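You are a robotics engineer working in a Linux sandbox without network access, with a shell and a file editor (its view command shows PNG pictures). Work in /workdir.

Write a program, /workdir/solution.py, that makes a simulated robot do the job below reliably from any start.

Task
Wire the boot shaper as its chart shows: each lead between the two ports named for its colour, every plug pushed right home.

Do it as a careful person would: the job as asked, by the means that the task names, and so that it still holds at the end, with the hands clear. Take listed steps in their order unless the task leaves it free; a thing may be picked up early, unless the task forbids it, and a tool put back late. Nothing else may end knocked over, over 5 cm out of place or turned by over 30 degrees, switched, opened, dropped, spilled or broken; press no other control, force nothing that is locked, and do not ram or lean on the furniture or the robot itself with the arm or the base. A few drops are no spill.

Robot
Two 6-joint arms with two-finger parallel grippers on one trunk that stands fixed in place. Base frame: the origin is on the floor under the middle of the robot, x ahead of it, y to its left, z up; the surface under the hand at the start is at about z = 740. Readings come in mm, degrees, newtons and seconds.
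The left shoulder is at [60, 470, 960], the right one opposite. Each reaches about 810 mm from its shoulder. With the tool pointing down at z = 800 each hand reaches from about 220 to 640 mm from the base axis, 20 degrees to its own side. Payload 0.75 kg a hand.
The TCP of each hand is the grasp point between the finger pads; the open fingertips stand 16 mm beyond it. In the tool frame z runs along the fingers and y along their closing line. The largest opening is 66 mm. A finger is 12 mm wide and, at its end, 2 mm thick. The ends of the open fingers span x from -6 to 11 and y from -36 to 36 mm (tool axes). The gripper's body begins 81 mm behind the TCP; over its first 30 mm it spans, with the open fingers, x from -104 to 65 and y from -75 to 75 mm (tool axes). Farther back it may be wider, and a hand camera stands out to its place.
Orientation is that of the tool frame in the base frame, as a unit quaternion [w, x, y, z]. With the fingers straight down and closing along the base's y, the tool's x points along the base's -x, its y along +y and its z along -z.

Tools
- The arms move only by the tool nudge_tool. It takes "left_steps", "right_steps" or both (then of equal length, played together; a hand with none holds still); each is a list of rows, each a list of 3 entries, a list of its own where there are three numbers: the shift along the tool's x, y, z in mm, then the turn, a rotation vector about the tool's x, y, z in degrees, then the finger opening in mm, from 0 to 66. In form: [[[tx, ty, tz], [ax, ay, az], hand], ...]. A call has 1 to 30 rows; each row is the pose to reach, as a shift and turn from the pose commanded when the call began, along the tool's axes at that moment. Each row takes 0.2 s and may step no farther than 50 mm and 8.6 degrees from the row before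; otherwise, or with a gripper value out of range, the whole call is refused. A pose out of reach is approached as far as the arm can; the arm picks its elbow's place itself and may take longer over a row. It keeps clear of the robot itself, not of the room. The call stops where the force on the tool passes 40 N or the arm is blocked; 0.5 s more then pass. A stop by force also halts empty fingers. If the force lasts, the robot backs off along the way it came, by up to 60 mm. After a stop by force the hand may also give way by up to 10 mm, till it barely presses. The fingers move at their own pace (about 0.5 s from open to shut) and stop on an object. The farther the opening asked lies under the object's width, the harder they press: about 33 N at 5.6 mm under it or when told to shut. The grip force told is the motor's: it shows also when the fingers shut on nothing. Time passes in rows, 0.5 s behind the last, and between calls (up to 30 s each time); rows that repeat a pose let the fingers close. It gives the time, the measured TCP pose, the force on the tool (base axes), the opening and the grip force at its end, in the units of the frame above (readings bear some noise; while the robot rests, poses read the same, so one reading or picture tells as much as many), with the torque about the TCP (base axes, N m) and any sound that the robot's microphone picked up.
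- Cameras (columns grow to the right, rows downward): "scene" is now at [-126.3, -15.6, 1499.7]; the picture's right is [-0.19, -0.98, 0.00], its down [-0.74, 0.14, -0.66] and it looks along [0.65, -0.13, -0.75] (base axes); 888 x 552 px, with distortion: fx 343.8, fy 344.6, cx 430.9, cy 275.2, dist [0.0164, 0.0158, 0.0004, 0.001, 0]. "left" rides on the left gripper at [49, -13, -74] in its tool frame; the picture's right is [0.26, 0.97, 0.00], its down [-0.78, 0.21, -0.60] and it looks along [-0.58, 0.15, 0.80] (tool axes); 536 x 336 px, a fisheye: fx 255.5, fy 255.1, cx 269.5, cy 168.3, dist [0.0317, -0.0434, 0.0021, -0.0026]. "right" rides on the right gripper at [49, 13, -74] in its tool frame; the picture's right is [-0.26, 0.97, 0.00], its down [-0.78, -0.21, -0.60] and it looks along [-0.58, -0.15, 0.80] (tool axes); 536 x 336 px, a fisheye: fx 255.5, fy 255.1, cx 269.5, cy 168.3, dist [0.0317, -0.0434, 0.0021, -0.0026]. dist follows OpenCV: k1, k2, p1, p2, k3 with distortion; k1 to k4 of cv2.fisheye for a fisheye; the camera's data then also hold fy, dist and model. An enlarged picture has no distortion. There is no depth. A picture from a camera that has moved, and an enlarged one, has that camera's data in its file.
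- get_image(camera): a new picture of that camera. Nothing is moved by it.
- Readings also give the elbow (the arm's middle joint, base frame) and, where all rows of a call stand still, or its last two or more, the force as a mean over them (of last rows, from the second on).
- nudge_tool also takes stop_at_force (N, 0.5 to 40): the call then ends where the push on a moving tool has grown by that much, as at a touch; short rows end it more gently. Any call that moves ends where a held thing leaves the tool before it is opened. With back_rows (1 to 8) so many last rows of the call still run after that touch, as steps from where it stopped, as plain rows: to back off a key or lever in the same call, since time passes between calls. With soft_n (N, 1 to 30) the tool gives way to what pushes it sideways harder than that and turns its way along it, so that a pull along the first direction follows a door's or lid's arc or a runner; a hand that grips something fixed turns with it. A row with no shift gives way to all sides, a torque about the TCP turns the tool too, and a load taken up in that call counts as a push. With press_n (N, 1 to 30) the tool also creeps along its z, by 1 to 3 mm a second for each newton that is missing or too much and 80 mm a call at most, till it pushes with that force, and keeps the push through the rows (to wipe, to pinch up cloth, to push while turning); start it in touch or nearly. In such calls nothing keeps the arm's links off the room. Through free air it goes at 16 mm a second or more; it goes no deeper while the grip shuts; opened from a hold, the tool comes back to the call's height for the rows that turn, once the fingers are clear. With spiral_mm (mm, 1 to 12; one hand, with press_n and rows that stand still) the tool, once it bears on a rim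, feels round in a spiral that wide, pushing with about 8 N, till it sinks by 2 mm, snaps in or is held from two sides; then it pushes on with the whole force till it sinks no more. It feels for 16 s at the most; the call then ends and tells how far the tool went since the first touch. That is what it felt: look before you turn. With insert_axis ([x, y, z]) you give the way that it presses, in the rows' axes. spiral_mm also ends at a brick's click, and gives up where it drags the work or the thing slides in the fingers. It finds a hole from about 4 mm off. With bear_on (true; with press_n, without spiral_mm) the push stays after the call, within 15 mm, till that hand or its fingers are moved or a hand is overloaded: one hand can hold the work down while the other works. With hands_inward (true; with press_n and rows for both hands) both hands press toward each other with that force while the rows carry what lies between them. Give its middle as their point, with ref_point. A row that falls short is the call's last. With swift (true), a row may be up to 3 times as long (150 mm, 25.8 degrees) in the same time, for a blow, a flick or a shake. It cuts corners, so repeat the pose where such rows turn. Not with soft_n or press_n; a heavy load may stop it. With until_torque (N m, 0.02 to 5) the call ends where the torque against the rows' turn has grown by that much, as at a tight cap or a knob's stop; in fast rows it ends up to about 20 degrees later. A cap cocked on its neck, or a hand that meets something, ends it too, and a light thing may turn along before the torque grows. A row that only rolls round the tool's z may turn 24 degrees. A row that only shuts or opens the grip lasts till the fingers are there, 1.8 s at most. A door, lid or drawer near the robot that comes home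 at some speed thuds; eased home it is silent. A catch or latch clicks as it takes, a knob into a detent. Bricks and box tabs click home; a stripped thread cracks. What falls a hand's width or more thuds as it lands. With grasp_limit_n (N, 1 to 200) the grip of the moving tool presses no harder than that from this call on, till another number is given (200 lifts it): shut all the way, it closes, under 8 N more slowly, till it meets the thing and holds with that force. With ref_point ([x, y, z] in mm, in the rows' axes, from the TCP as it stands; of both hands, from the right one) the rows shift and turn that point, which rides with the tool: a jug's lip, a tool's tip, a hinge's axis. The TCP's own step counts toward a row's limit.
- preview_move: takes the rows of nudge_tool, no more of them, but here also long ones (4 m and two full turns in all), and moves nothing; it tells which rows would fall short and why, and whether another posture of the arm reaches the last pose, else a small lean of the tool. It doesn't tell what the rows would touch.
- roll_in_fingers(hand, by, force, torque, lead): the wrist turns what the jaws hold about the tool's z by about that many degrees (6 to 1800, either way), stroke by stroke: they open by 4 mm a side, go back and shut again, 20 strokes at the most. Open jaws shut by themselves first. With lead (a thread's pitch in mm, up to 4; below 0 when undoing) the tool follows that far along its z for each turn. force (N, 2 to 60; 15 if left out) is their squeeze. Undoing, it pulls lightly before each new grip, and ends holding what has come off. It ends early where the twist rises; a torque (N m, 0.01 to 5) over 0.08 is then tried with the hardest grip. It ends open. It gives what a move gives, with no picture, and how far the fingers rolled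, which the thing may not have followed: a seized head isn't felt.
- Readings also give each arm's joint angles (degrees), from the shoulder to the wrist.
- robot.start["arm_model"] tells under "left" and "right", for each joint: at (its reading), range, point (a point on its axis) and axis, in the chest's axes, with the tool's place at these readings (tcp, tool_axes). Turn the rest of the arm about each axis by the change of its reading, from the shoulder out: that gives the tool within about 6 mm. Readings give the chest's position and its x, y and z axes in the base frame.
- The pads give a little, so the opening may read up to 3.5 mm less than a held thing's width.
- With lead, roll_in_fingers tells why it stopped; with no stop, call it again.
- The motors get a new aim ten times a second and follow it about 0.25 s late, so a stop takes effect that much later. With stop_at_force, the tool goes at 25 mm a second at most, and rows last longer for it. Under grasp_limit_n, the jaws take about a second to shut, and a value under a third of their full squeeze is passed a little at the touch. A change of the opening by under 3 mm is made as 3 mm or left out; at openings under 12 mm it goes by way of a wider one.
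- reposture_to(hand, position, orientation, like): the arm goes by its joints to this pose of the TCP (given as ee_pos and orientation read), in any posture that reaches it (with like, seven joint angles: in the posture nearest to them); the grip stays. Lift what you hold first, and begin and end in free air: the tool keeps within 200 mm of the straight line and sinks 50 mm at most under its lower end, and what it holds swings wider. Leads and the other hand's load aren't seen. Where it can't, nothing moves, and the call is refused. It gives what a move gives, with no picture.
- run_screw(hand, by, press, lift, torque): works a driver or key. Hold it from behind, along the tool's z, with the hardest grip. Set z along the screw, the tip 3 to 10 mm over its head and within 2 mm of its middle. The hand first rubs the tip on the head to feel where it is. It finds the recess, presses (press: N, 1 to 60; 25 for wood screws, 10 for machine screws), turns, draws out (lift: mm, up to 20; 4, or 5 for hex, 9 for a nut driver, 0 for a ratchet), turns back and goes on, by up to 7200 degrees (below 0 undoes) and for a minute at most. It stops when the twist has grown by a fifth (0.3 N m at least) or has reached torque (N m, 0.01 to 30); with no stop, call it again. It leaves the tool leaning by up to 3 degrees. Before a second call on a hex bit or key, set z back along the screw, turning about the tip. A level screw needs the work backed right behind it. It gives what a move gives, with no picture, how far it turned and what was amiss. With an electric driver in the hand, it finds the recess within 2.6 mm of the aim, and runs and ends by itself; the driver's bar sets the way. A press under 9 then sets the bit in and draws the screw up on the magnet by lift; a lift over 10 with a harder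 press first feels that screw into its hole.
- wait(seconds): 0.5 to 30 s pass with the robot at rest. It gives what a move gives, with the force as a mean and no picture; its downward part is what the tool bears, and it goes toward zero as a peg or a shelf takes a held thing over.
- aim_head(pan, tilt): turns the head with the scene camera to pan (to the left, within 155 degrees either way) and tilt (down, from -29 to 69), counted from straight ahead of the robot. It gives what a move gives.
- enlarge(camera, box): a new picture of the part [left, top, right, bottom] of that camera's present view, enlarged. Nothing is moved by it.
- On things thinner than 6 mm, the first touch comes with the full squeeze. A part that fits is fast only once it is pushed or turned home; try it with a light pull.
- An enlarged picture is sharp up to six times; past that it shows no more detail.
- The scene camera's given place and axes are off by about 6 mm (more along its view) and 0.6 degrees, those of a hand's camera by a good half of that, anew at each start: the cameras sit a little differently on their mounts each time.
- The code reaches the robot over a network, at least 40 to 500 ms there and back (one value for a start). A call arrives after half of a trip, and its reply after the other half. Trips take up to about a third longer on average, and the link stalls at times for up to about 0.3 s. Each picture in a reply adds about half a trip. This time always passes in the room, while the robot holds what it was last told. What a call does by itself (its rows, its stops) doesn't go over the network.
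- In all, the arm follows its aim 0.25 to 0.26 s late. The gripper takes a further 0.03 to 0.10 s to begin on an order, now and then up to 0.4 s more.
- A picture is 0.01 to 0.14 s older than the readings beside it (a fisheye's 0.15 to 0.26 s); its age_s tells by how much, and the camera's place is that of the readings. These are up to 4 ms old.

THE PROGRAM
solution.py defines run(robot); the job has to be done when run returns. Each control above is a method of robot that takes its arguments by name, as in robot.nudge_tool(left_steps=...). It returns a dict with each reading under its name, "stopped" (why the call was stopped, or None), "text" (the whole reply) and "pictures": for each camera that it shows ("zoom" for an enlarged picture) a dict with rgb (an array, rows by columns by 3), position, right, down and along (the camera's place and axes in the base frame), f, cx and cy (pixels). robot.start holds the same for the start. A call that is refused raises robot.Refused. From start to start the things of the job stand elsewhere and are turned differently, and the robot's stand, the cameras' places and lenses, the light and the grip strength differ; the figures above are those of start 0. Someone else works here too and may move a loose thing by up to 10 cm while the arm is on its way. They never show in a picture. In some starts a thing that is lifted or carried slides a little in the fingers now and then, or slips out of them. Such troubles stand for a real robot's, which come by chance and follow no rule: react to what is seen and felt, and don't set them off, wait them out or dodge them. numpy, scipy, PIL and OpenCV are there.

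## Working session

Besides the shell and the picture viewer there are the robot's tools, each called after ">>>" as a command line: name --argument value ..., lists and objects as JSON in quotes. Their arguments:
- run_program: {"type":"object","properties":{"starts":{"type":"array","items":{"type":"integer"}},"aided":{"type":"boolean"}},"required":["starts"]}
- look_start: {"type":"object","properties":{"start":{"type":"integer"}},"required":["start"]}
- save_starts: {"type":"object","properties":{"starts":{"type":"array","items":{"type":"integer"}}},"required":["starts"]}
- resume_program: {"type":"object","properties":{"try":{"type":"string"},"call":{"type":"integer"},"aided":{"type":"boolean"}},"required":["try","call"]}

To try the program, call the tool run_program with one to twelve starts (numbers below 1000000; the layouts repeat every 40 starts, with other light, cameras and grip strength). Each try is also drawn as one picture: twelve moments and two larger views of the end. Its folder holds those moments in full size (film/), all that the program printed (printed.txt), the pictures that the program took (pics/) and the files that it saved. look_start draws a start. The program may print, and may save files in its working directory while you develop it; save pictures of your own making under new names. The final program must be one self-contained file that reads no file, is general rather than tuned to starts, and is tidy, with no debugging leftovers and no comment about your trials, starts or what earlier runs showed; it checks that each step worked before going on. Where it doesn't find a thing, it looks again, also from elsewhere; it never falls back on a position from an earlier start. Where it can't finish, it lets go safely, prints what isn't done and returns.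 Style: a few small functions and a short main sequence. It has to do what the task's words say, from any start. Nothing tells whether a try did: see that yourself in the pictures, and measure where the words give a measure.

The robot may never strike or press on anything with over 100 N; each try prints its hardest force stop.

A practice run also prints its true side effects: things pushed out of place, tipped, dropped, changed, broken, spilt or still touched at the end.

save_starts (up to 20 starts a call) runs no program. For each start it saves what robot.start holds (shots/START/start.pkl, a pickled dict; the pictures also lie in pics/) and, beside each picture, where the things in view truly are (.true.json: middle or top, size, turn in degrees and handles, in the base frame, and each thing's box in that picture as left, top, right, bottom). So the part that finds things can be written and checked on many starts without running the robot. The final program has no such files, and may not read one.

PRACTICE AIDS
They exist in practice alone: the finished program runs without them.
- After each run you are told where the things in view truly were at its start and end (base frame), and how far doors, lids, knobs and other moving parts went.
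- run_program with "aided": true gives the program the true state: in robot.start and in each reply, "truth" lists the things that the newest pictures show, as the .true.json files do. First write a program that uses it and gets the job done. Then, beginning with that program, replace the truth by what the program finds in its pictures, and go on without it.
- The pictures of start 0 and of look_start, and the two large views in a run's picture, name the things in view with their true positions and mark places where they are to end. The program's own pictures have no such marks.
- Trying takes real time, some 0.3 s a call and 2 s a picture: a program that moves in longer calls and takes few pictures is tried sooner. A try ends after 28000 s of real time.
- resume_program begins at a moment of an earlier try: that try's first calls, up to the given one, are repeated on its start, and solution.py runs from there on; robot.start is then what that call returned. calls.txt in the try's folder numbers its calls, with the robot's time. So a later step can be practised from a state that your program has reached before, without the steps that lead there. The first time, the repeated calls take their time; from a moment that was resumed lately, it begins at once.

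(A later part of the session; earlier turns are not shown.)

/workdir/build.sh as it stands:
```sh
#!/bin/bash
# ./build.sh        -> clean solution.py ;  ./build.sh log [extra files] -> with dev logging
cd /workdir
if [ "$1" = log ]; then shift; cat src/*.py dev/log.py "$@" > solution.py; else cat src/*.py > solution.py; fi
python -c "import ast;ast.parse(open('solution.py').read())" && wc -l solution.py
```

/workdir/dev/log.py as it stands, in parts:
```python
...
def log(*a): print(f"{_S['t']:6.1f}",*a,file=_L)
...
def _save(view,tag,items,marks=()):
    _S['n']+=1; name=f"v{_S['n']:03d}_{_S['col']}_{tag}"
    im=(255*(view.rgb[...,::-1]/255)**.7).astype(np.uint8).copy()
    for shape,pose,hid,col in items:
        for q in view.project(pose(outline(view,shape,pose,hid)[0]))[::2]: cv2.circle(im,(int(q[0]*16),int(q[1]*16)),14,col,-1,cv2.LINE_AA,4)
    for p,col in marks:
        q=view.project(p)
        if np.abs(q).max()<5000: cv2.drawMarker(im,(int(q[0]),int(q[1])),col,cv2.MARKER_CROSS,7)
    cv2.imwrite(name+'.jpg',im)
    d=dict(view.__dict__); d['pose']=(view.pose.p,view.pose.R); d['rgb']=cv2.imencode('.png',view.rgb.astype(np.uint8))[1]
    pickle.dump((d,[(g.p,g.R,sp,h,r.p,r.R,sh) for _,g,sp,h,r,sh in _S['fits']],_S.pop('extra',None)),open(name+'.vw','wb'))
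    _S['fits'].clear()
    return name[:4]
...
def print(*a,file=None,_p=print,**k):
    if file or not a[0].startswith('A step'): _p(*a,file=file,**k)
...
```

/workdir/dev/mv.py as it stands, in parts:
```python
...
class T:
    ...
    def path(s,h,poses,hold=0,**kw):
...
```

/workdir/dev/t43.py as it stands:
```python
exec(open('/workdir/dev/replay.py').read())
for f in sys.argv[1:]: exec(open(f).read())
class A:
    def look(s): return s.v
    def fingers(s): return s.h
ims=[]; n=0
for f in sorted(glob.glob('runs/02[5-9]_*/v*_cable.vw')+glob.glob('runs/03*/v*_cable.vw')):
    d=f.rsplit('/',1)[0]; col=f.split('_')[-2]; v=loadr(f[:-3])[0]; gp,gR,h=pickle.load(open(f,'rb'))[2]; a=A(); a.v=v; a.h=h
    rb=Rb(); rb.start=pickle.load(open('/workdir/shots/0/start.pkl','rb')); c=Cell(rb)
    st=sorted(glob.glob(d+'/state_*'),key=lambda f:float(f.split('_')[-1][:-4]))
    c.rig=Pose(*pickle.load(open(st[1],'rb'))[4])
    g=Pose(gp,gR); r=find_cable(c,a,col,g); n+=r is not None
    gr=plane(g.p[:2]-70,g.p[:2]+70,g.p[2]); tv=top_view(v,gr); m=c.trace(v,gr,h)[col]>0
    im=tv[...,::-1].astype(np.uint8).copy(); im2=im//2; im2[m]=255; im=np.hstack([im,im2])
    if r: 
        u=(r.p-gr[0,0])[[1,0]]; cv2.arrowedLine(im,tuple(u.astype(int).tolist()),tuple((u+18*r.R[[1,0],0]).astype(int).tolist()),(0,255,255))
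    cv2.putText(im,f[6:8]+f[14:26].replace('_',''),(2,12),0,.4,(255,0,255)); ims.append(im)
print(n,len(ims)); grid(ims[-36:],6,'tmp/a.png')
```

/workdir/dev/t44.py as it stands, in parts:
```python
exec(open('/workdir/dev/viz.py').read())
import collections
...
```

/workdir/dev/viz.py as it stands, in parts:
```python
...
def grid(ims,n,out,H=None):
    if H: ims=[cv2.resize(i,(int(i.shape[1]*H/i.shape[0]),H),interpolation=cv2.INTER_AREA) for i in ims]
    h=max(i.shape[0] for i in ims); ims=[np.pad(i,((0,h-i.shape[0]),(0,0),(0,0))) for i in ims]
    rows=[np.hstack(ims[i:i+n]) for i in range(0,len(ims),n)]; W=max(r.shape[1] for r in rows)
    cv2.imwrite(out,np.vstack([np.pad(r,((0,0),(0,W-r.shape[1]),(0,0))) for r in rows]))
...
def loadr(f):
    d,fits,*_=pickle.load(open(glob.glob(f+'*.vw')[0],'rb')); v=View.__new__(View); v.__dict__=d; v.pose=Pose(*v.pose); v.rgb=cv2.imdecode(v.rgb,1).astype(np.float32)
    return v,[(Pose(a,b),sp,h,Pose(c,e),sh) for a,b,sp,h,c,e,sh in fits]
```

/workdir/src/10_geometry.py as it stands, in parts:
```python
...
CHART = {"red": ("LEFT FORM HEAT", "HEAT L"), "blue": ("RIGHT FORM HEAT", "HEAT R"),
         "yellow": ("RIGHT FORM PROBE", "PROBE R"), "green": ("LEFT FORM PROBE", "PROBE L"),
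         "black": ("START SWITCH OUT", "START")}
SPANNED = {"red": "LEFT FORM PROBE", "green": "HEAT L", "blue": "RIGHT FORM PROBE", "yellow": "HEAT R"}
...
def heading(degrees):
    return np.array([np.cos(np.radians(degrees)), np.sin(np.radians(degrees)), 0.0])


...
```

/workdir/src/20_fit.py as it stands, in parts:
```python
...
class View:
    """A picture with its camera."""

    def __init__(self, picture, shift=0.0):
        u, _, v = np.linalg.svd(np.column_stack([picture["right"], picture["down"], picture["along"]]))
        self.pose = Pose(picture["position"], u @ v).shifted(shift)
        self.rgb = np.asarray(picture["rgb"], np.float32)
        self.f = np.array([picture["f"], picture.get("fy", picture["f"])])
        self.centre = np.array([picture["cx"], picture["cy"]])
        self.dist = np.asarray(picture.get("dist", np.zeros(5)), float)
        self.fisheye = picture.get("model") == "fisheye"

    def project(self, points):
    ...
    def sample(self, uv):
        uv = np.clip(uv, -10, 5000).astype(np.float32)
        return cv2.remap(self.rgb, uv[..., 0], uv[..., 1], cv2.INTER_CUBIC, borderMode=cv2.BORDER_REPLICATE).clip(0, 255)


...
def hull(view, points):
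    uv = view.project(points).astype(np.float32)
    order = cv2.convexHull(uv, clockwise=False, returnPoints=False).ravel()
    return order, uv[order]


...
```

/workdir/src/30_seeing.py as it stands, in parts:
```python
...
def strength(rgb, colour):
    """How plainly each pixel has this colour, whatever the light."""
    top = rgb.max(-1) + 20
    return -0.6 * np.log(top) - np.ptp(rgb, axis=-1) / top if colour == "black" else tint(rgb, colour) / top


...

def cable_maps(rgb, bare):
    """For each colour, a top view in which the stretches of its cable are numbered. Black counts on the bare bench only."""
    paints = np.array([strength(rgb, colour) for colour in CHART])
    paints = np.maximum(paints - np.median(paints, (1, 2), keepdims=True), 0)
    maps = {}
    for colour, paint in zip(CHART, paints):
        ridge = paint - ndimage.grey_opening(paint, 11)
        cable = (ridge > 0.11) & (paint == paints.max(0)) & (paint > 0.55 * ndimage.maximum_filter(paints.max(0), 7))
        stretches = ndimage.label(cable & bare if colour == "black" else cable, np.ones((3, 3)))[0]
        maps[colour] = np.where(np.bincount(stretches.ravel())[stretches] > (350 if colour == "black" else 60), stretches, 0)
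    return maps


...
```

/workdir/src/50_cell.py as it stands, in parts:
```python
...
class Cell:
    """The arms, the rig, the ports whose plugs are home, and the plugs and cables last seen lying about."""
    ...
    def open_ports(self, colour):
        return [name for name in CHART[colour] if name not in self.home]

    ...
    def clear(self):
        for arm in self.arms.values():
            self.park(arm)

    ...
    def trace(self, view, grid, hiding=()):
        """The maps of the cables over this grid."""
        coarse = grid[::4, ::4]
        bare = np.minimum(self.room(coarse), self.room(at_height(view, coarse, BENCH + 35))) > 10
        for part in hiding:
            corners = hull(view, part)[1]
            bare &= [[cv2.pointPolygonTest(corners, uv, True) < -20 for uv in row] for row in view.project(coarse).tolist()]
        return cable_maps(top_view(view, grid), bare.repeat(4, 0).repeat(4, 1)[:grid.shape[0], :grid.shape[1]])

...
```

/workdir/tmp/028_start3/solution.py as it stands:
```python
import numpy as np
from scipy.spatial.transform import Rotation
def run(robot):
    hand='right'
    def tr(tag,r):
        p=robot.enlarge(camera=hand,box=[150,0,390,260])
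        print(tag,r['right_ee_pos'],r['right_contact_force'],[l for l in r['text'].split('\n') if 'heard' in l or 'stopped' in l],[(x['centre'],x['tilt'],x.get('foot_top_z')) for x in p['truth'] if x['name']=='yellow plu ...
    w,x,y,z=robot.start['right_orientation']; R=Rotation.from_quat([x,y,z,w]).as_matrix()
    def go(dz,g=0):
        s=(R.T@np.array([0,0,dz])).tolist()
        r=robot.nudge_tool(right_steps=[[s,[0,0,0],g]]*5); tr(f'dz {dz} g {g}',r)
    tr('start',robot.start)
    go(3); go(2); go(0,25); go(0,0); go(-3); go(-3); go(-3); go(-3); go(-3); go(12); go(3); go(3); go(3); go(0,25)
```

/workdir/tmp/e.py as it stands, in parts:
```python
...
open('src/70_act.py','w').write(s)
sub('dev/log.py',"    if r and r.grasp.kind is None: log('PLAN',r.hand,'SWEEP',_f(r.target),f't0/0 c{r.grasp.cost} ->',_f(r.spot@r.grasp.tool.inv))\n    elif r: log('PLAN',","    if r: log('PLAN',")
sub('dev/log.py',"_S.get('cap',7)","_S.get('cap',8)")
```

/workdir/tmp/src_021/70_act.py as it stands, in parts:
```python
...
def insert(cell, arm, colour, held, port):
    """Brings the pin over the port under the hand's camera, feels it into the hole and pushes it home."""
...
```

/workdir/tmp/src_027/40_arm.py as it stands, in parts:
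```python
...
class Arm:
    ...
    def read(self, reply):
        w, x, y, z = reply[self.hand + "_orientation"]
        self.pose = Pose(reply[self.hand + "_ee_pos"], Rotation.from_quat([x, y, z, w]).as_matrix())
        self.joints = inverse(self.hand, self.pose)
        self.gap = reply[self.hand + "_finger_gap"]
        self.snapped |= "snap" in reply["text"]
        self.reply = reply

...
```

```bash
cd /workdir && python - <<'EOF'
import sys; sys.path.insert(0,'dev'); from ed import sub
sub('20','''    """A picture with its camera."""
''','''    """A picture with its camera. Most of what it shows is grey, which tells its colour cast."""
''')
sub('20','''        self.rgb = np.asarray(picture["rgb"], np.float32)
''','''        self.rgb = np.asarray(picture["rgb"], np.float32)
        self.rgb = self.rgb / np.median((self.rgb + 1) / (self.rgb + 1).mean(2, keepdims=True), (0, 1))
''')
sub('30','def cable_maps(rgb, bare):','def cable_maps(rgb, bare, least_black):')
sub('30','> (350 if colour == "black" else 60)','> (least_black if colour == "black" else 60)')
sub('50','''[:grid.shape[0], :grid.shape[1]])''','''[:grid.shape[0], :grid.shape[1]], 90 if hiding else 350)''')
sub('50','uv, True) < -20 for uv','uv, True) < -12 for uv')
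sub('dev/viz.py',"v.rgb=cv2.imdecode(v.rgb,1).astype(np.float32)\n","v.rgb=cv2.imdecode(v.rgb,1).astype(np.float32); v.rgb=v.rgb/np.median((v.rgb+1)/(v.rgb+1).mean(2,keepdims=True),(0,1))\n")
sub('dev/log.py',"im=(255*(view.rgb[...,::-1]/255)**.7)","im=(255*(view.rgb[...,::-1].clip(0,255)/255)**.7)")
sub('dev/log.py',"view.rgb.astype(np.uint8))","view.rgb.clip(0,255).astype(np.uint8))")
EOF
python dev/t43.py; cat dev/sum.py; cat dev/few.py
```

```text
29 29
import sys,re
V='-v' in sys.argv
for d in [a for a in sys.argv[1:] if a!='-v']:
    rows=[]; cur=None; end=''
    for l in open(d+'/log.txt'):
        l=l.strip(); m=re.match(r'([\d.]+)\s+(\S+) ?(.*)',l)
        if not m: continue
        t,k,r=m.groups()
        if k=='SURVEY':
            p=r.split(); cur=dict(s=f"{float(t):.0f} {p[0]} {p[1][:3]}",bad=False,push=0,enter=0,kind='?',ent=False); rows.append(cur)
        elif cur is None: continue
        elif k=='SEARCH': cur['s']+=' search'; cur['bad']=True
        elif k=='PLAN':
            cur['s']+=' '+re.sub(r',7[4-9]\d | p-?0',lambda m:' ' if m.group(0)[0]==',' else '',re.sub(' +',' ',r)).replace('left','L').replace('right','R').replace(' FORM','F')
            goal=r.split('->')[1]; cur['kind']='T' if 'CABLE' in r else 'P' if '(' in goal and re.search('[A-Z]{4}',goal) else 'R' if '(' in goal else 'D'
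        elif k=='push': cur['push' if cur['ent'] else 'enter']+=1
        elif k=='NECK': cur['s']+=' NECK'; cur['neck']=cur.get('neck','')+'n'
        elif k=='held' and 'False' in r: cur['s']+=' askew'; cur['neck']=cur.get('neck','')+'a'
        elif k=='ENTERED': cur['ent']=True
        elif k=='INSERTED': cur['s']+=f" OK e{cur['enter']} p{cur['push']}"
        elif k=='TROUBLE': cur['s']+=f" e{cur['enter']} p{cur['push']}"*(cur['enter']>0)+' !! '+r[9:-2][:60]; cur['bad']=True
        elif k=='!' and 'passed its limit' in r: cur['s']+=' [40N]'
        elif k=='!' and 'thud' in r: cur['s']+=' [thud]'; cur['bad']=True
        elif k in('END','CRASH','CAPPED'): end+=l
    ok=sum(' OK' in r['s'] for r in rows)
    print('==',d,f'{ok}/10',' '.join(r['kind']+(f"{r['enter']}{r['push']}" if r['enter'] else '')+r.get('neck','')+'!'*r['bad']+'*'*('[40N]' in r['s']) for r in rows),'|',end)
    for r in rows:
        if V or r['bad']: print('  ',r['s'])
MOST_MOVES=4
```

View /workdir/tmp/a.png

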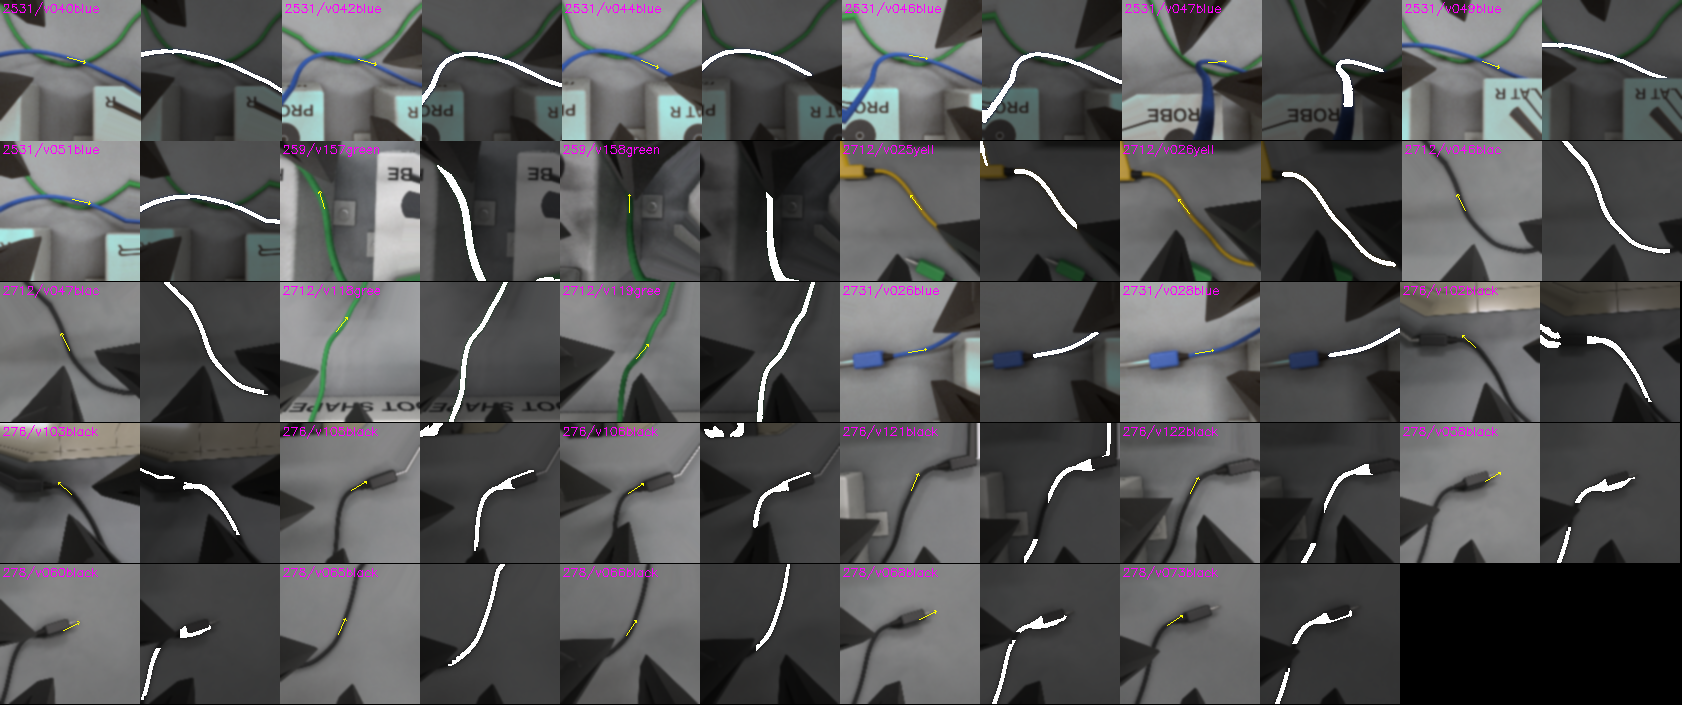

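```bash
cd /workdir && python - <<'EOF'
import sys; sys.path.insert(0,'dev'); from ed import sub
sub('dev/sum.py',"        elif k=='held' and","        elif k=='SWEEP': cur['s']+=' SWEEP'; cur['neck']=cur.get('neck','')+'s'; cur['bad']=True\n        elif k=='held' and")
EOF
cat > dev/old_order.py <<'EOF'
_due=Cell.due_ports
Cell.due_ports=lambda c,col: c.open_ports(col) if abs(c.rig.p[1])<25 and col!='black' else _due(c,col)
_nl=next_lead
def next_lead(c):
    if abs(c.rig.p[1])<25:
        _S['col']=next(k for k in CHART if c.open_ports(k)); return _S['col']
    return _nl(c)
EOF
./build.sh log dev/old_order.py
```

```text
1580 solution.py
```

>>> run_program --starts '[1,3]' --aided true

```text
start 1: the program ran to its end; ended at 1255 s after 600 calls; force stops 0; side effects: none; picture: runs/029_start1/film.png
truly, at the start (base frame, mm): red lead middle [518.0, 400.0, 743.0]; red plug middle [427.0, 519.0, 747.0], turned -59.0 degrees; red plug middle [523.0, 239.0, 747.0], turned -79.0 degrees; green lead middle [410.0, -222.0, 744.0]; green plug middle [355.0, -84.0, 746.0], turned -4.0 degrees; green plug middle [374.0, -366.0, 746.0], turned -87.0 degrees; black lead middle [453.0, 285.0, 743.0]; black plug middle [362.0, 404.0, 746.0], turned 2.0 degrees; black plug middle [447.0, 137.0, 746.0], turned -147.0 degrees; yellow lead middle [361.0, -267.0, 743.0]; yellow plug middle [303.0, -131.0, 746.0], turned 41.0 degrees; yellow plug middle [331.0, -411.0, 746.0], turned 132.0 degrees; blue lead middle [509.0, -202.0, 751.0]; blue plug middle [510.0, -48.0, 747.0], turned -71.0 degrees; blue plug middle [507.0, -344.0, 747.0], turned -77.0 degrees
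truly, at the end (base frame, mm): red lead middle [615.0, 252.0, 856.0]; red plug middle [582.0, 162.0, 789.0], turned 2.0 degrees; red plug middle [579.0, 340.0, 790.0], turned 138.0 degrees; green lead middle [624.0, 196.0, 859.0]; green plug middle [579.0, 284.0, 798.0], turned 12.0 degrees; green plug middle [582.0, 106.0, 798.0], turned -176.0 degrees; black lead middle [489.0, 81.0, 861.0]; black plug middle [582.0, 50.0, 798.0], turned -11.0 degrees; black plug middle [394.0, 50.0, 798.0], turned -83.0 degrees; yellow lead middle [608.0, -93.0, 833.0]; yellow plug middle [582.0, -6.0, 798.0], turned 23.0 degrees; yellow plug middle [579.0, -184.0, 798.0], turned 178.0 degrees; blue lead middle [596.0, -138.0, 849.0]; blue plug middle [579.0, -240.0, 789.0], turned -180.0 degrees; blue plug middle [582.0, -62.0, 789.0], turned -169.0 degrees; spares box lid flap middle [472.0, -627.0, 741.0], turned to 0.0 degrees (shut 90.0, open 0.0)
truly, parts that move: spares box lid flap turns from 90 (shut) to 0 (open) degrees: 0 at the start, 0 to 0 on the way, 0 at the end

start 3: the program ran to its end; ended at 1570 s after 865 calls; force stops 11, the hardest at 40 N; side effects: none; picture: runs/029_start3/film.png
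truly, at the start (base frame, mm): red lead middle [454.0, 159.0, 744.0]; red plug middle [398.0, 298.0, 747.0], turned -42.0 degrees; red plug middle [417.0, 3.0, 747.0], turned -117.0 degrees; green lead middle [417.0, -275.0, 743.0]; green plug middle [420.0, -127.0, 746.0], turned -31.0 degrees; green plug middle [326.0, -391.0, 746.0], turned 71.0 degrees; black lead middle [442.0, 260.0, 743.0]; black plug middle [391.0, 400.0, 746.0], turned -13.0 degrees; black plug middle [392.0, 120.0, 746.0], turned -167.0 degrees; yellow lead middle [318.0, -319.0, 743.0]; yellow plug middle [237.0, -204.0, 746.0], turned 12.0 degrees; yellow plug middle [323.0, -470.0, 746.0], turned -179.0 degrees; blue lead middle [407.0, -341.0, 745.0]; blue plug middle [462.0, -198.0, 747.0], turned -158.0 degrees; blue plug middle [433.0, -493.0, 747.0], turned -23.0 degrees
truly, at the end (base frame, mm): red lead middle [577.0, 201.0, 832.0]; red plug middle [529.0, 290.0, 790.0], turned -88.0 degrees; red plug middle [532.0, 112.0, 789.0], turned 179.0 degrees; green lead middle [526.0, 123.0, 816.0]; green plug middle [529.0, 234.0, 800.0], turned -178.0 degrees; green plug middle [532.0, 56.0, 797.0], turned -157.0 degrees; black lead middle [447.0, 17.0, 832.0]; black plug middle [344.0, 0.0, 798.0], turned -85.0 degrees; black plug middle [532.0, 0.0, 797.0], turned 168.0 degrees; yellow lead middle [561.0, -134.0, 867.0]; yellow plug middle [532.0, -56.0, 797.0], turned 2.0 degrees; yellow plug middle [529.0, -234.0, 798.0], turned -178.0 degrees; blue lead middle [537.0, -186.0, 822.0]; blue plug middle [529.0, -290.0, 789.0], turned 2.0 degrees; blue plug middle [532.0, -112.0, 789.0], turned -177.0 degrees; pressure stud middle [267.0, 681.0, 758.0], turned -90.0 degrees
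truly, parts that move: spares box lid flap turns from 90 (shut) to 0 (open) degrees: 0 at the start, 0 to 0 on the way, 0 at the end
```

```bash
cd /workdir; python dev/sum.py runs/029_*; grep -h -B1 "FAST" runs/029_*/log.txt | grep -v "^--" | sed 's/pad.*disc d/ dd/' | cut -c1-130
```

```text
== runs/029_start1 10/10 P13 P! P! R D11 Paa! D11 D14 P12 D33 P15 Paa! D11 D11 P11 | 1255.2 END real 2414
   119 v016 gre L (352,-95 y90) t90/0 c119 -> (412,212 y26 p10) PROBE L !! the fingers closed to 0.0 mm
   169 v019 gre L (375,-84 y78) t90/0 c119 -> (410,213 y26 p10) PROBE L !! the fingers closed to 0.0 mm
   360 v038 red L (525,186 y-168) t90/0 c26 -> (385,182 y-128 p10) LEFTF HEAT askew askew !! the plug lies askew in the fingers
   922 v109 yel R (507,-191 y-156) t90/0 c13 -> (410,-84 y118 p10) PROBE R askew askew !! the plug lies askew in the fingers
== runs/029_start3 10/10 D12 Paa! D14 D114s!* D11 D11 P11 D11 P11 D11s!* P!* D10! T T!* P!* T T T! D31 D! P21 | 1570.0 END real 3173
   81 v014 red L (436,275 y132) t90/0 c0 -> (384,262 y106 p10) LEFTF HEAT askew askew !! the plug lies askew in the fingers
   225 v032 blu R (456,-207 y84) t55/0 c22 -> RIGHTF HEAT [40N] SWEEP [40N] OK e1 p14
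   730 v116 bla L (392,399 y90) t55/0 c0 -> START SWEEP [40N] [40N] [40N] [40N] e1 p1 !! the left arm was held up: stopped in row 3 (left hand): the 
   801 v127 bla L (414,85 y180) t90/0 c0 -> (360,141 y-116 p10) START [40N] [40N] !! the left arm was held up: stopped in row 4 (left hand): the  [thud]
   874 v134 bla L (392,191 y60) t55/0 c13 -> START e1 p0 !! the plug or the port is not to be seen
   1017 v149 bla L CABLE (439,99 y170) t90/180 c0 -> (354,157 y170) [40N] !! the left arm was held up: stopped in row 10 (left hand): the
   1063 v152 bla L (372,150 y48) t90/0 c0 -> (381,233 y57 p10) START [40N] [40N] !! the left arm was held up: stopped in row 4 (left hand): the 
   1246 v165 bla search search search search L CABLE (428,60 y146) t90/0 c0 -> (365,137 y146)
   1420 v188 bla search search R (516,-18 y-36) t55/0 c26 -> START SWITCH OUT !! it is not where it was seen
 104.7    look v015  dd [0.  0.1 0.2] 100 tip [2.3 0.2] gap 0.1 lean [-4  0] tz [(789, 1)]
 107.0   FAST True
 345.0    look v037  dd [-0.2  0.2  0.6] 100 tip [0.6 0.2] gap 0.5 lean [-5  0] tz [(797, 3)]
 347.2   FAST True
 510.1    look v053  dd [ 0.1 -0.1  0.9] 100 tip [0.7 0.2] gap 0.2 lean [-2 -1] tz [(797, 2)]
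 512.3   FAST True
 596.0    look v067  dd [-0.4 -0.   0.9] 100 tip [ 1.4 -0.8] gap 0.2 lean [-3  1] tz [(790, 2)]
 598.3   FAST True
 690.1    look v078  dd [-0.6  0.1  0.2] 100 tip [3.2 0.2] gap 0.1 lean [-5 -1] tz [(789, 1)]
 692.3   FAST True
 788.2    look v093  dd [-0.4 -0.3  0.4] 100 tip [0.2 0.1] gap 0.1 lean [-3  0] tz [(797, 4)]
 790.4   FAST True
 906.2    look v108  dd [-0.3 -0.1  0.5] 100 tip [ 3.7 -0.3] gap 0.3 lean [-6  0] tz [(789, 2)]
 908.3   FAST True
1073.5    look v123  dd [-0.2 -0.1 -0.1] 100 tip [-1.  -0.1] gap -0.1 lean [2 0] tz [(797, 0)]
1075.8   FAST True
1145.8    look v134  dd [-0.   0.   0.7] 100 tip [ 2.4 -0.1] gap 0.3 lean [-6  1] tz [(797, 0)]
1148.0   FAST True
1238.4    look v145  dd [-0.4  0.2  0. ] 100 tip [ 0.5 -0.9] gap 0.4 lean [-2  4] tz [(797, 3)]
1240.6   FAST True
  67.7    look v013  dd [-0.1  0.   0.1] 100 tip [2.1 0. ] gap 0.2 lean [-4  0] tz [(789, 2)]
  69.3   FAST True
 212.4    look v031  dd [-0.8 -0.4  0.2] 100 tip [2.1 0.2] gap 0.1 lean [-4  0] tz [(789, 2)]
 214.0   FAST True
 317.4    look v053  dd [-0.1 -0.4  0.2] 100 tip [ 3.1 -0.2] gap 14.0 lean [-4  1] tz [(803, 1)]
 319.2   FAST False
 355.2    look v063  dd [-0.3 -0.1  0.1] 100 tip [2.3 0.1] gap 0.3 lean [-5  0] tz [(789, 2)]
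 356.8   FAST True
 421.3    look v073  dd [-0.2  0.1  0.1] 100 tip [1.5 0.1] gap 0.1 lean [-3 -1] tz [(789, 1)]
 422.9   FAST True
 488.6    look v085  dd [-0.4  0.   0.3] 100 tip [ 0.7 -0.1] gap 0.5 lean [-5  0] tz [(798, 4)]
 490.2   FAST True
 565.2    look v095  dd [-0.3 -0.1  0. ] 100 tip [ 1.3 -0.1] gap 0.1 lean [-2  0] tz [(797, 1)]
 566.8   FAST True
 629.3    look v105  dd [-0.5 -0.2  0.1] 100 tip [0.4 0.1] gap 0.1 lean [-3 -2] tz [(797, 2)]
 631.0   FAST True
 717.1    look v115  dd [-0.4 -0.1  0. ] 100 tip [1.5 0.4] gap 2.4 lean [-5  0] tz [(799, 1)]
 718.9   FAST True
 779.6    look v125  dd [-0.1 -0.5  0.2] 100 tip [-1.1  0.7] gap 2.9 lean [ 3 -1] tz [(797, 2)]
 781.2   FAST False
1406.5    look v187  dd [-0.1 -0.1  0.1] 100 tip [-0.8  0.5] gap 0.4 lean [-1  0] tz [(797, 3)]
1408.1   FAST True
1555.8    look v202  dd [-0.6  0.2  0.1] 100 tip [ 0.3 -0.9] gap 0.7 lean [-1  4] tz [(798, 2)]
1557.5   FAST True
```

```bash
cd /workdir && cat dev/seg.sh; dev/seg.sh 029_start3 255 340 | cut -c1-200; echo; dev/seg.sh 029_start3 695 800 | cut -c1-200
```

```text
#!/bin/bash
# seg.sh run t0 t1 [grep]
awk -v a=$2 -v b=$3 '$1>=a && $1<=b' runs/$1/log.txt | sed 's/  */ /g; s/\[ /[/g; s/ \]/]/g; s/\. / /g; s/\.\]/]/g' | grep -E "${4:-.}" | cut -c1-190
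 261.4 port v036 RIGHT FORM HEAT off [5.6 -0.9 1.6] -59:2.86 -4:3.83 -2:3.83 -1:3.83 55:1.90
 261.4 look v037 pad [-3.1 -0.6 4.8] tilt 57 rot [-1 -2 -2] [100 69 99] disc d [1.8 -0.8 -0.8] 100 tip [-109.1 -32.5] gap 63.5 lean [12 -3] tz []
 266.6 look v038 pad [-3.2 0.1 4.9] tilt 57 rot [-1 -2 -1] [100 100 100] disc d [-1.6 1.3 2.1] 100 tip [-8 -1.9] gap 39.0 lean [1 1] tz [(828, 2)]
 268.6 look v039 pad [-3.1 -0 4.9] tilt 57 rot [-1 -2 -1] [100 92 100] disc d [0.1 -0 0.1] 100 tip [0 -1.9] gap 31.4 lean [1 0] tz [(820, 1)]
 270.2 look v040 pad [-2.9 0.3 5] tilt 56 rot [-1 -1 -1] [100 91 100] disc d [-0.1 0.3 0.2] 100 tip [0.8 -1.6] gap 32.7 lean [0 0] tz [(822, 0)]
 271.8 look v041 pad [-3.2 0.3 5.1] tilt 57 rot [0 -2 -1] [100 95 100] disc d [-0 -0.2 -0.2] 100 tip [-1.3 0] gap 32.3 lean [1 0] tz [(821, 1)]
 273.4 look v042 pad [-3.1 0.1 5.1] tilt 57 rot [0 -2 -1] [100 95 100] disc d [0.1 0 0.2] 100 tip [-0.2 0.9] gap 33.1 lean [0 0] tz [(822, 0)]
 278.5 push [0 0 -6] err [-1.5 0.6 -1.6] F [0.5, -0.2, -5.3] g 13.9
 278.5 look v043 pad [-3.1 -0.2 5.2] tilt 53 rot [0 2 -1] [100 94 100] disc d [-0.1 -0 0] 100 tip [1.5 -0.2] gap 20.7 lean [-3 0] tz [(810, 3)]
 278.5 ENTERED True az 0 q [32 27 121 -124 34 147]
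 282.2 push [0 0 -15] err [0.6 0.4 5.9] F [-4.9, -2.0, 5.5] g 13.9
 282.2 look v044 pad [-3 0 5.2] tilt 53 rot [0 2 0] [100 100 96] disc d [-0 0.3 -0.1] 100 tip [3.1 -0.3] gap 13.9 lean [-4 1] tz [(803, 2)]
 285.6 push [0 0 -15] err [1.2 0.4 5.1] F [-5.8, -3.3, 3.3] g 13.9
 285.6 look v045 pad [-2.9 0.1 5.1] tilt 53 rot [0 2 0] [100 91 91] disc d [0.2 -0 0.1] 100 tip [3.4 -0.4] gap 12.9 lean [-4 1] tz [(802, 2)]
 289.0 push [7 0 -15] err [1.3 0.7 2.8] F [1.4, -0.4, -2.2] g 13.9
 289.0 look v046 pad [-2.8 -0.3 5.6] tilt 53 rot [0 2 0] [100 97 99] disc d [-0.1 -0 0.1] 100 tip [3.6 -0.4] gap 10.6 lean [-4 1] tz [(799, 1)]
 292.9 push [-7 0 -15] err [1 0.6 2.6] F [3.4, -0.2, -3.6] g 13.9
 292.9 look v047 pad [-2.8 -0.1 5.6] tilt 53 rot [0 2 0] [100 96 99] disc d [-0.1 0.1 0.1] 100 tip [3.7 -0.4] gap 10.3 lean [-4 1] tz [(799, 1)]
 296.3 push [0 7 -15] err [1.2 0.7 2.5] F [-0.4, -0.1, -0.7] g 13.9
 296.3 look v048 pad [-2.9 -0.2 5.6] tilt 53 rot [1 2 0] [100 100 100] disc d [0.2 0 -0.2] 100 tip [3.5 -0.4] gap 10.3 lean [-4 1] tz [(799, 1)]
 299.9 push [0 -7 -15] err [1.2 0.5 2.5] F [-0.1, 1.3, -0.7] g 13.9
 299.9 look v049 pad [-2.9 -0 5.5] tilt 53 rot [1 2 0] [100 91 94] disc d [-0 0.1 -0.1] 100 tip [3.4 -0.4] gap 10.3 lean [-4 1] tz [(799, 1)]
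 303.8 push [0 0 -21] err [0.9 0.2 2.1] F [1.8, -0.1, -1.8] g 13.9
 303.8 look v050 pad [-3 0 5.6] tilt 53 rot [1 2 0] [100 86 94] disc d [-0.2 -0.2 0.2] 100 tip [3.3 -0.3] gap 8.7 lean [-4 1] tz [(798, 1)]
 307.6 push [0 0 -25] err [0.9 0.2 -0] F [3.6, 2.3, -3.8] g 13.9
 307.6 look v051 pad [-2.7 -0.1 5.5] tilt 53 rot [1 2 0] [100 80 96] disc d [-0 -0 0.2] 100 tip [3.2 -0.3] gap 4.9 lean [-4 1] tz [(794, 1)]
 311.8 push [0 0 -29] err [1.1 0.4 2] F [0.7, 1.0, -0.7] g 13.9
 311.8 look v052 pad [-3.3 0.3 5.3] tilt 53 rot [1 2 0] [100 50 94] disc d [0.1 0.5 -0.4] 100 tip [3 -0.2] gap 2.3 lean [-4 1] tz [(791, 1)]
 314.2 ! heard: snap | stopped in row 7 (right hand): F passed its limit at 40 N 
 314.2 push [0 0 -32] err [1.1 0.2 1.8] F [-1.9, -1.2, 3.2] g 13.9
 317.4 look v053 pad [-2.6 0.3 5.5] tilt 53 rot [1 2 0] [100 100 96] disc d [-0.1 -0.4 0.2] 100 tip [3.1 -0.2] gap 14.0 lean [-4 1] tz [(803, 1)]
 319.2 FAST False
 319.2 SWEEP
 321.2 ! heard: pop
 321.2 move 5 [524.8 -288.7 858.9] err [2.6 2.4 10] rot [0.3 -1 0.1] sag [0.1 -1.3 -0.4 0.7 0.2 -0.7] touch
 321.2 look v054 pad [-2.1 0.3 5.2] tilt 56 rot [1 -1 0] [100 96 98] disc d [0.1 -0.6 0.1] 100 tip [0.7 3] gap 48.4 lean [2 0] tz [(838, 3)]
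 323.4 move 4 [525.7 -292.6 853.6] err [3.6 -0.9 10.5] rot [0.3 -1 -0.4] sag [0.1 -0.5 -0.2 -0 0.2 0] 
 323.4 look v055 pad [-2.5 0.2 5.2] tilt 56 rot [1 -1 0] [100 98 99] disc d [-0 0.2 0] 100 tip [4.5 -1.1] gap 43.2 lean [-1 0] tz [(832, 0)]
 325.4 look v056 pad [-2.7 0.2 5.2] tilt 56 rot [2 -1 0] [100 100 95] disc d [0.1 0.3 -0.2] 100 tip [2.3 -0.8] gap 36.6 lean [0 0] tz [(826, 0)]
 327.1 look v057 pad [-2.4 0.5 4.9] tilt 56 rot [2 -1 0] [100 96 99] disc d [-0.3 0 0.1] 100 tip [-0.1 0.3] gap 33.1 lean [0 0] tz [(822, 0)]
 333.9 look v058 pad [-2.7 0.3 5.3] tilt 56 rot [2 -1 0] [100 93 99] disc d [0.2 -0.1 -0.1] 100 tip [1.6 0.7] gap 42.8 lean [0 0] tz [(832, 0)]
 335.7 look v059 pad [-2.5 0.1 5] tilt 56 rot [2 -1 0] [100 87 96] disc d [-0.1 0.1 0.1] 100 tip [0.3 0.8] gap 34.7 lean [0 0] tz [(824, 1)]

 697.3 port v110 LEFT FORM PROBE off [8.3 12.1 -4.5] -46:2.96 9:4.36 12:4.71 12:4.70 68:3.68
 697.3 look v111 pad [-7.2 1.5 3.7] tilt 56 rot [2 -1 1] [87 100 96] disc d [0.2 -0.4 0.6] 100 tip [-109.7 24.4] gap 67.2 lean [11 5] tz []
 703.3 look v112 pad [-6.8 0.9 3.1] tilt 56 rot [2 -1 1] [88 98 76] disc d [-4 1.5 6.7] 100 tip [-7.1 -1.3] gap 20.4 lean [1 0] tz [(817, 2)]
 705.1 look v113 pad [-7 0.6 3.4] tilt 56 rot [3 -1 1] [100 97 76] disc d [0.1 -0.4 0.3] 100 tip [-0.1 0.7] gap 16.2 lean [0 0] tz [(813, 1)]
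 710.4 push [0 0 -6] err [1 -0.7 0.2] F [2.9, -0.4, -2.6] g 11.2
 710.4 look v114 pad [-7.1 0.6 2.8] tilt 54 rot [3 1 0] [98 65 85] disc d [-0.2 -0.8 -0] 100 tip [1.6 0.5] gap 6.3 lean [-2 -1] tz [(803, 3)]
 710.4 ENTERED True az 0 q [-38 33 111 105 36 -131]
 714.0 ! heard: snap
 714.0 push [0 1 -15] err [-0.7 -0.2 -2.2] F [-5.5, 2.8, -1.6] g 11.2
 717.1 move 4 [527.9 246.9 817.4] err [-0.8 0.1 -9.8] rot [0.2 0.9 0.3] sag [0 -1.1 -0.4 -0.2 0 0.2] touch
 717.1 look v115 pad [-7.1 0.7 1.7] tilt 49 rot [2 6 2] [89 0 91] disc d [-0.4 -0.1 0] 100 tip [1.5 0.4] gap 2.4 lean [-5 0] tz [(799, 1)]
 718.9 FAST True
 720.1 grip 25 200 -> 25.3 0.1 [527.4 247.9 817.3]
 722.2 INSERTED LEFT FORM PROBE True true [529, 234, 799]t1 [532, 56, 797]t1
 729.9 SURVEY v116 black (392,399,746 y90 p0) (393,123,746 y-90 p0) | true [391, 400, 746]t90 [392, 120, 746]t90
 729.9 conf (392,399,746 y90 p0)3.8/0.98 (392,399,746 y90 p0)3.5/0.85 (382,391,740 y-114 p0)2.2/0.20 (391,390,746 y-108 p0)2.3/0.65 (393,123,746 y-90 p0)3.8/0.98 (393,123,746 y-90 p0)3.5/0.8
 729.9 PLAN left (392,399,746 y90 p0) t55/0 c0 -> START
 739.9 sight v117 (383,402,746 y87 p-3) d [-8.6 2.7 -0.1] [98 90 95]
 742.6 sight v118 (385,403,746 y87 p-6) d [2 1.4 -0.3] [96 88 97]
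 749.1 down [386.3 391.9 755.9] err [1.7 -0.5 -0.5] F [-3.8, -0.1, 5.7] dt 4.0 g 25.5
 750.6 grip 0 200 -> 11.2 32.8 [386.4 391.8 756.2]
 752.2 held v119 True pad [-4.8 -0.8 3.6] tilt 51 rot [0 4 0] [95 88 100] gap 11.2
 759.8 port v120 START off [6.9 9.4 -5.8] -47:5.43 -47:5.43 9:7.12 10:7.12 67:4.60
 759.8 look v121 pad [-3.6 -0.3 4.1] tilt 57 rot [0 -2 0] [100 97 91] disc d [1.1 1.7 -0.2] 100 tip [-91.3 58.7] gap 61.1 lean [12 -1] tz []
 765.3 look v122 pad [-3.5 1 3.6] tilt 58 rot [-1 -3 0] [94 97 91] disc d [0.4 3.3 6.7] 99 tip [-10.8 1.4] gap 19.2 lean [2 0] tz [(816, 2)]
 767.1 look v123 pad [-3.5 0.4 3.7] tilt 57 rot [-1 -2 0] [96 90 94] disc d [-0.3 -0.6 0.3] 100 tip [0.9 -0.4] gap 15.7 lean [-1 0] tz [(813, 0)]
 772.4 push [0 0 -6] err [0.7 -0.6 0.1] F [7.3, -10.0, -2.7] g 11.2
 772.4 look v124 pad [-3.4 0.6 3.5] tilt 56 rot [-1 -1 0] [93 74 91] disc d [-0.1 -0.3 0.1] 100 tip [1.1 -0.1] gap 6.2 lean [-1 0] tz [(803, 1)]
 772.4 ENTERED True az -20 q [-51 50 75 85 26 -100]
 776.5 ! heard: snap
 776.5 push [0 1 -15] err [-0.5 0.1 -2] F [2.6, -3.7, -1.6] g 11.2
 779.6 move 4 [533.9 16.4 809.7] err [-0.8 0.5 -12] rot [0.4 0.4 -0.1] sag [-0 -1.5 -0.4 0.2 0.2 0.1] touch
 779.6 look v125 pad [-0.2 0.6 4.6] tilt 59 rot [-1 -4 1] [76 0 69] disc d [-0.1 -0.5 0.2] 100 tip [-1.1 0.7] gap 2.9 lean [3 -1] tz [(797, 2)]
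 781.2 FAST False
 781.2 SWEEP
 782.9 ! stopped in row 5 (left hand): F passed its limit at 40 N 
 782.9 move 4 [532.6 17 810.2] err [-0.4 2 -17.9] rot [0.5 1.6 -0.2] sag [-0 -1.5 -0.4 0.2 0.2 0.1] touch
 782.9 look v126 pad [-1.1 0.3 5.6] tilt 61 rot [-2 -6 2] [64 0 76] disc d [0.4 -0.2 0.3] 97 tip [-1.8 0.9] gap 2.4 lean [3 0] tz [(798, 5)]
 784.9 ! stopped in row 5 (left hand): F passed its limit at 40 N 
 786.3 ! stopped in row 4 (left hand): F passed its limit at 40 N 
 786.3 move 7 [531.7 17.1 810.9] err [-0.4 2.5 -30.2] rot [0.5 1.4 -0.4] sag [-0 -1.5 -0.4 0.2 0.2 0.1] touch
 786.3 RECOVER Trouble('the left arm was held up: stopped in row 5 (left hand): the force on the tool passed its limit at 40 N (the readings are from after the stop)
 788.3 ! stopped in row 3 (left hand): F passed its limit at 40 N 
 789.8 grip 25 200 -> 25.3 0.1 [531.4 17.7 810.5]
 791.8 move 5 [489.9 30.1 852.5] err [2.7 -3 13.1] rot [-0.7 -1.1 -0.2] sag [-0 -1.5 -0.4 0.2 0.2 0.1] touch
 791.8 TROUBLE Trouble('the left arm was held up: stopped in row 3 (left hand): the force on the tool passed its limit at 40 N (the readings are from after the stop); the commanded pose is n
```

```bash
cd /workdir && cat > dev/t45.py <<'EOF'
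exec(open('/workdir/dev/viz.py').read())
import re,sys
def crossed(view,disc,hiding):
    ring=disc([(*r*heading(a)[:2],2) for r in (5,8,11) for a in range(0,360,10)])
    uv=view.project(ring); clear=np.ones(len(uv),bool)
    for part in hiding:
        c=hull(view,part)[1]; clear&=[cv2.pointPolygonTest(c,p,True)<-4 for p in uv.tolist()]
    rgb=view.sample(uv[None])[0]
    s=np.max([strength(rgb,c) for c in SPANNED],0)*clear
    return (s>.15).sum(),clear.sum()
ims=[];res=[]
for d in sorted(glob.glob('runs/02[5-9]_*')+glob.glob('runs/03*')):
    L=open(d+'/log.txt').read().split('\n'); last=None; looks=[]
    for l in L:
        p=l.split()
        if len(p)<3: continue
        if p[1]=='port': looks=[]; port=l.split(p[2])[1].split('off')[0]
        if p[1]=='look' and looks is not None: looks.append(p[2])
        if p[1]=='push' and looks:
            n=looks[1] if len(looks)>1 else looks[0]; out=[]
            for n in (looks[1],looks[-1]):
                f=glob.glob(f'{d}/{n}*.vw')[0]; v,fits=loadr(f[:-3]); disc=max([x for x in fits if len(x[4])==1],key=lambda x:x[4][0]); out.append(crossed(v,disc[3],disc[2]))
            looks=None; res.append(out)
            if max(o[0] for o in out)>2:
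                im=(255*(v.rgb[...,::-1].clip(0,255)/255)**.7).astype(np.uint8); u=np.clip(v.project(disc[3].p).astype(int),110,min(im.shape[:2])-110); im=im[u[1]-110:u[1]+110,u[0]-110:u[0]+110].copy()
                cv2.putText(im,f'{d[6:8]}/{d[14:]} {n} {out[0][0]} {out[1][0]}/{out[1][1]}',(2,12),0,.45,(0,255,255)); ims.append(im)
print(len(res),len(ims)); grid(ims[:32],8,'tmp/a.png')
EOF
python dev/t45.py
```

```text
Traceback (most recent call last):
  File "/workdir/dev/t45.py", line 13, in <module>
    L=open(d+'/log.txt').read().split('\n'); last=None; looks=[]
      ~~~~^^^^^^^^^^^^^^
FileNotFoundError: [Errno 2] No such file or directory: 'runs/028_start3/log.txt'
```

View /workdir/tmp/a.png

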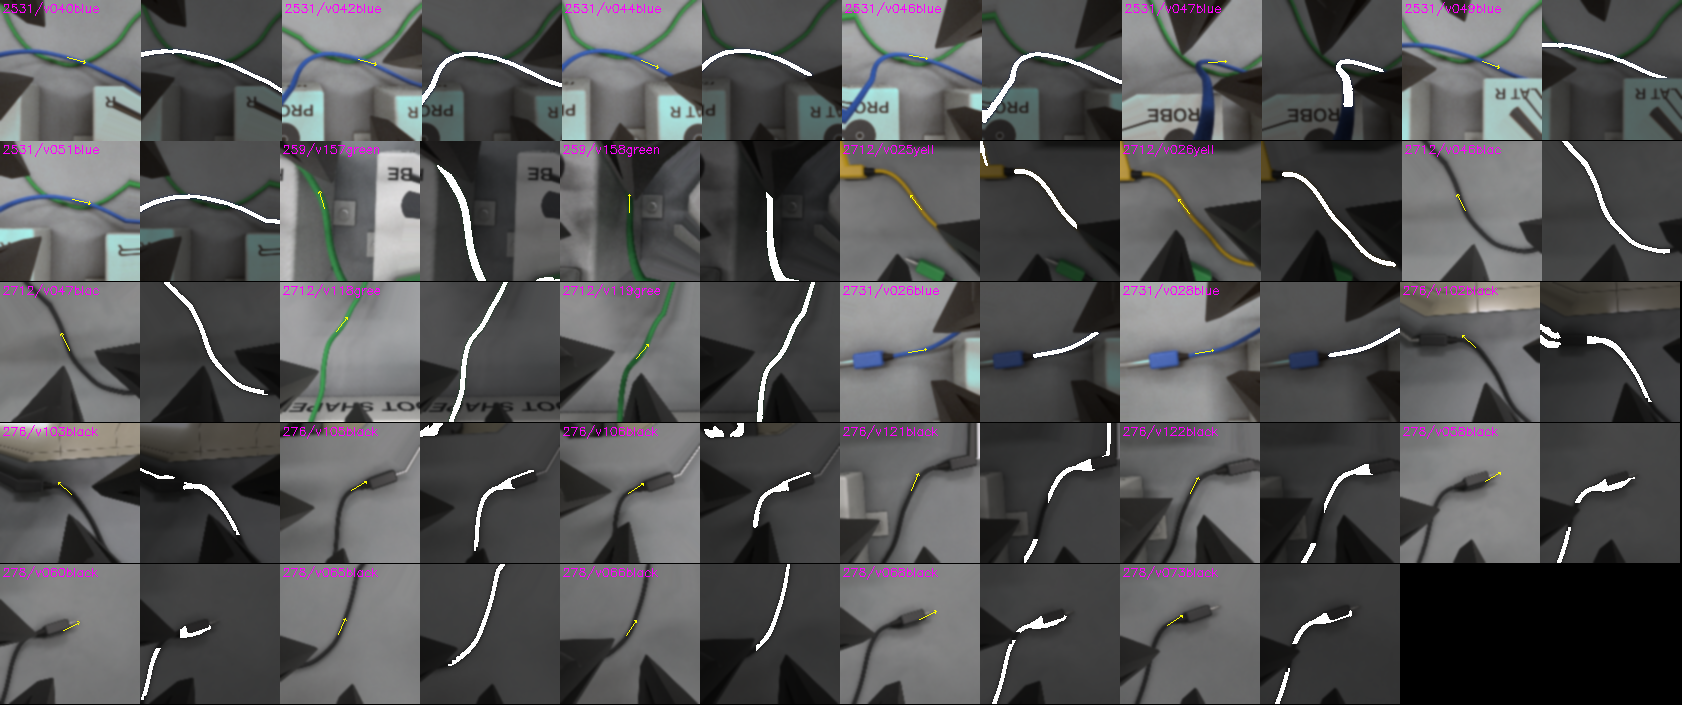

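```bash
cd /workdir && mv runs/028_start3 tmp/028_start3 && python dev/t45.py
```

```text
206 10
```

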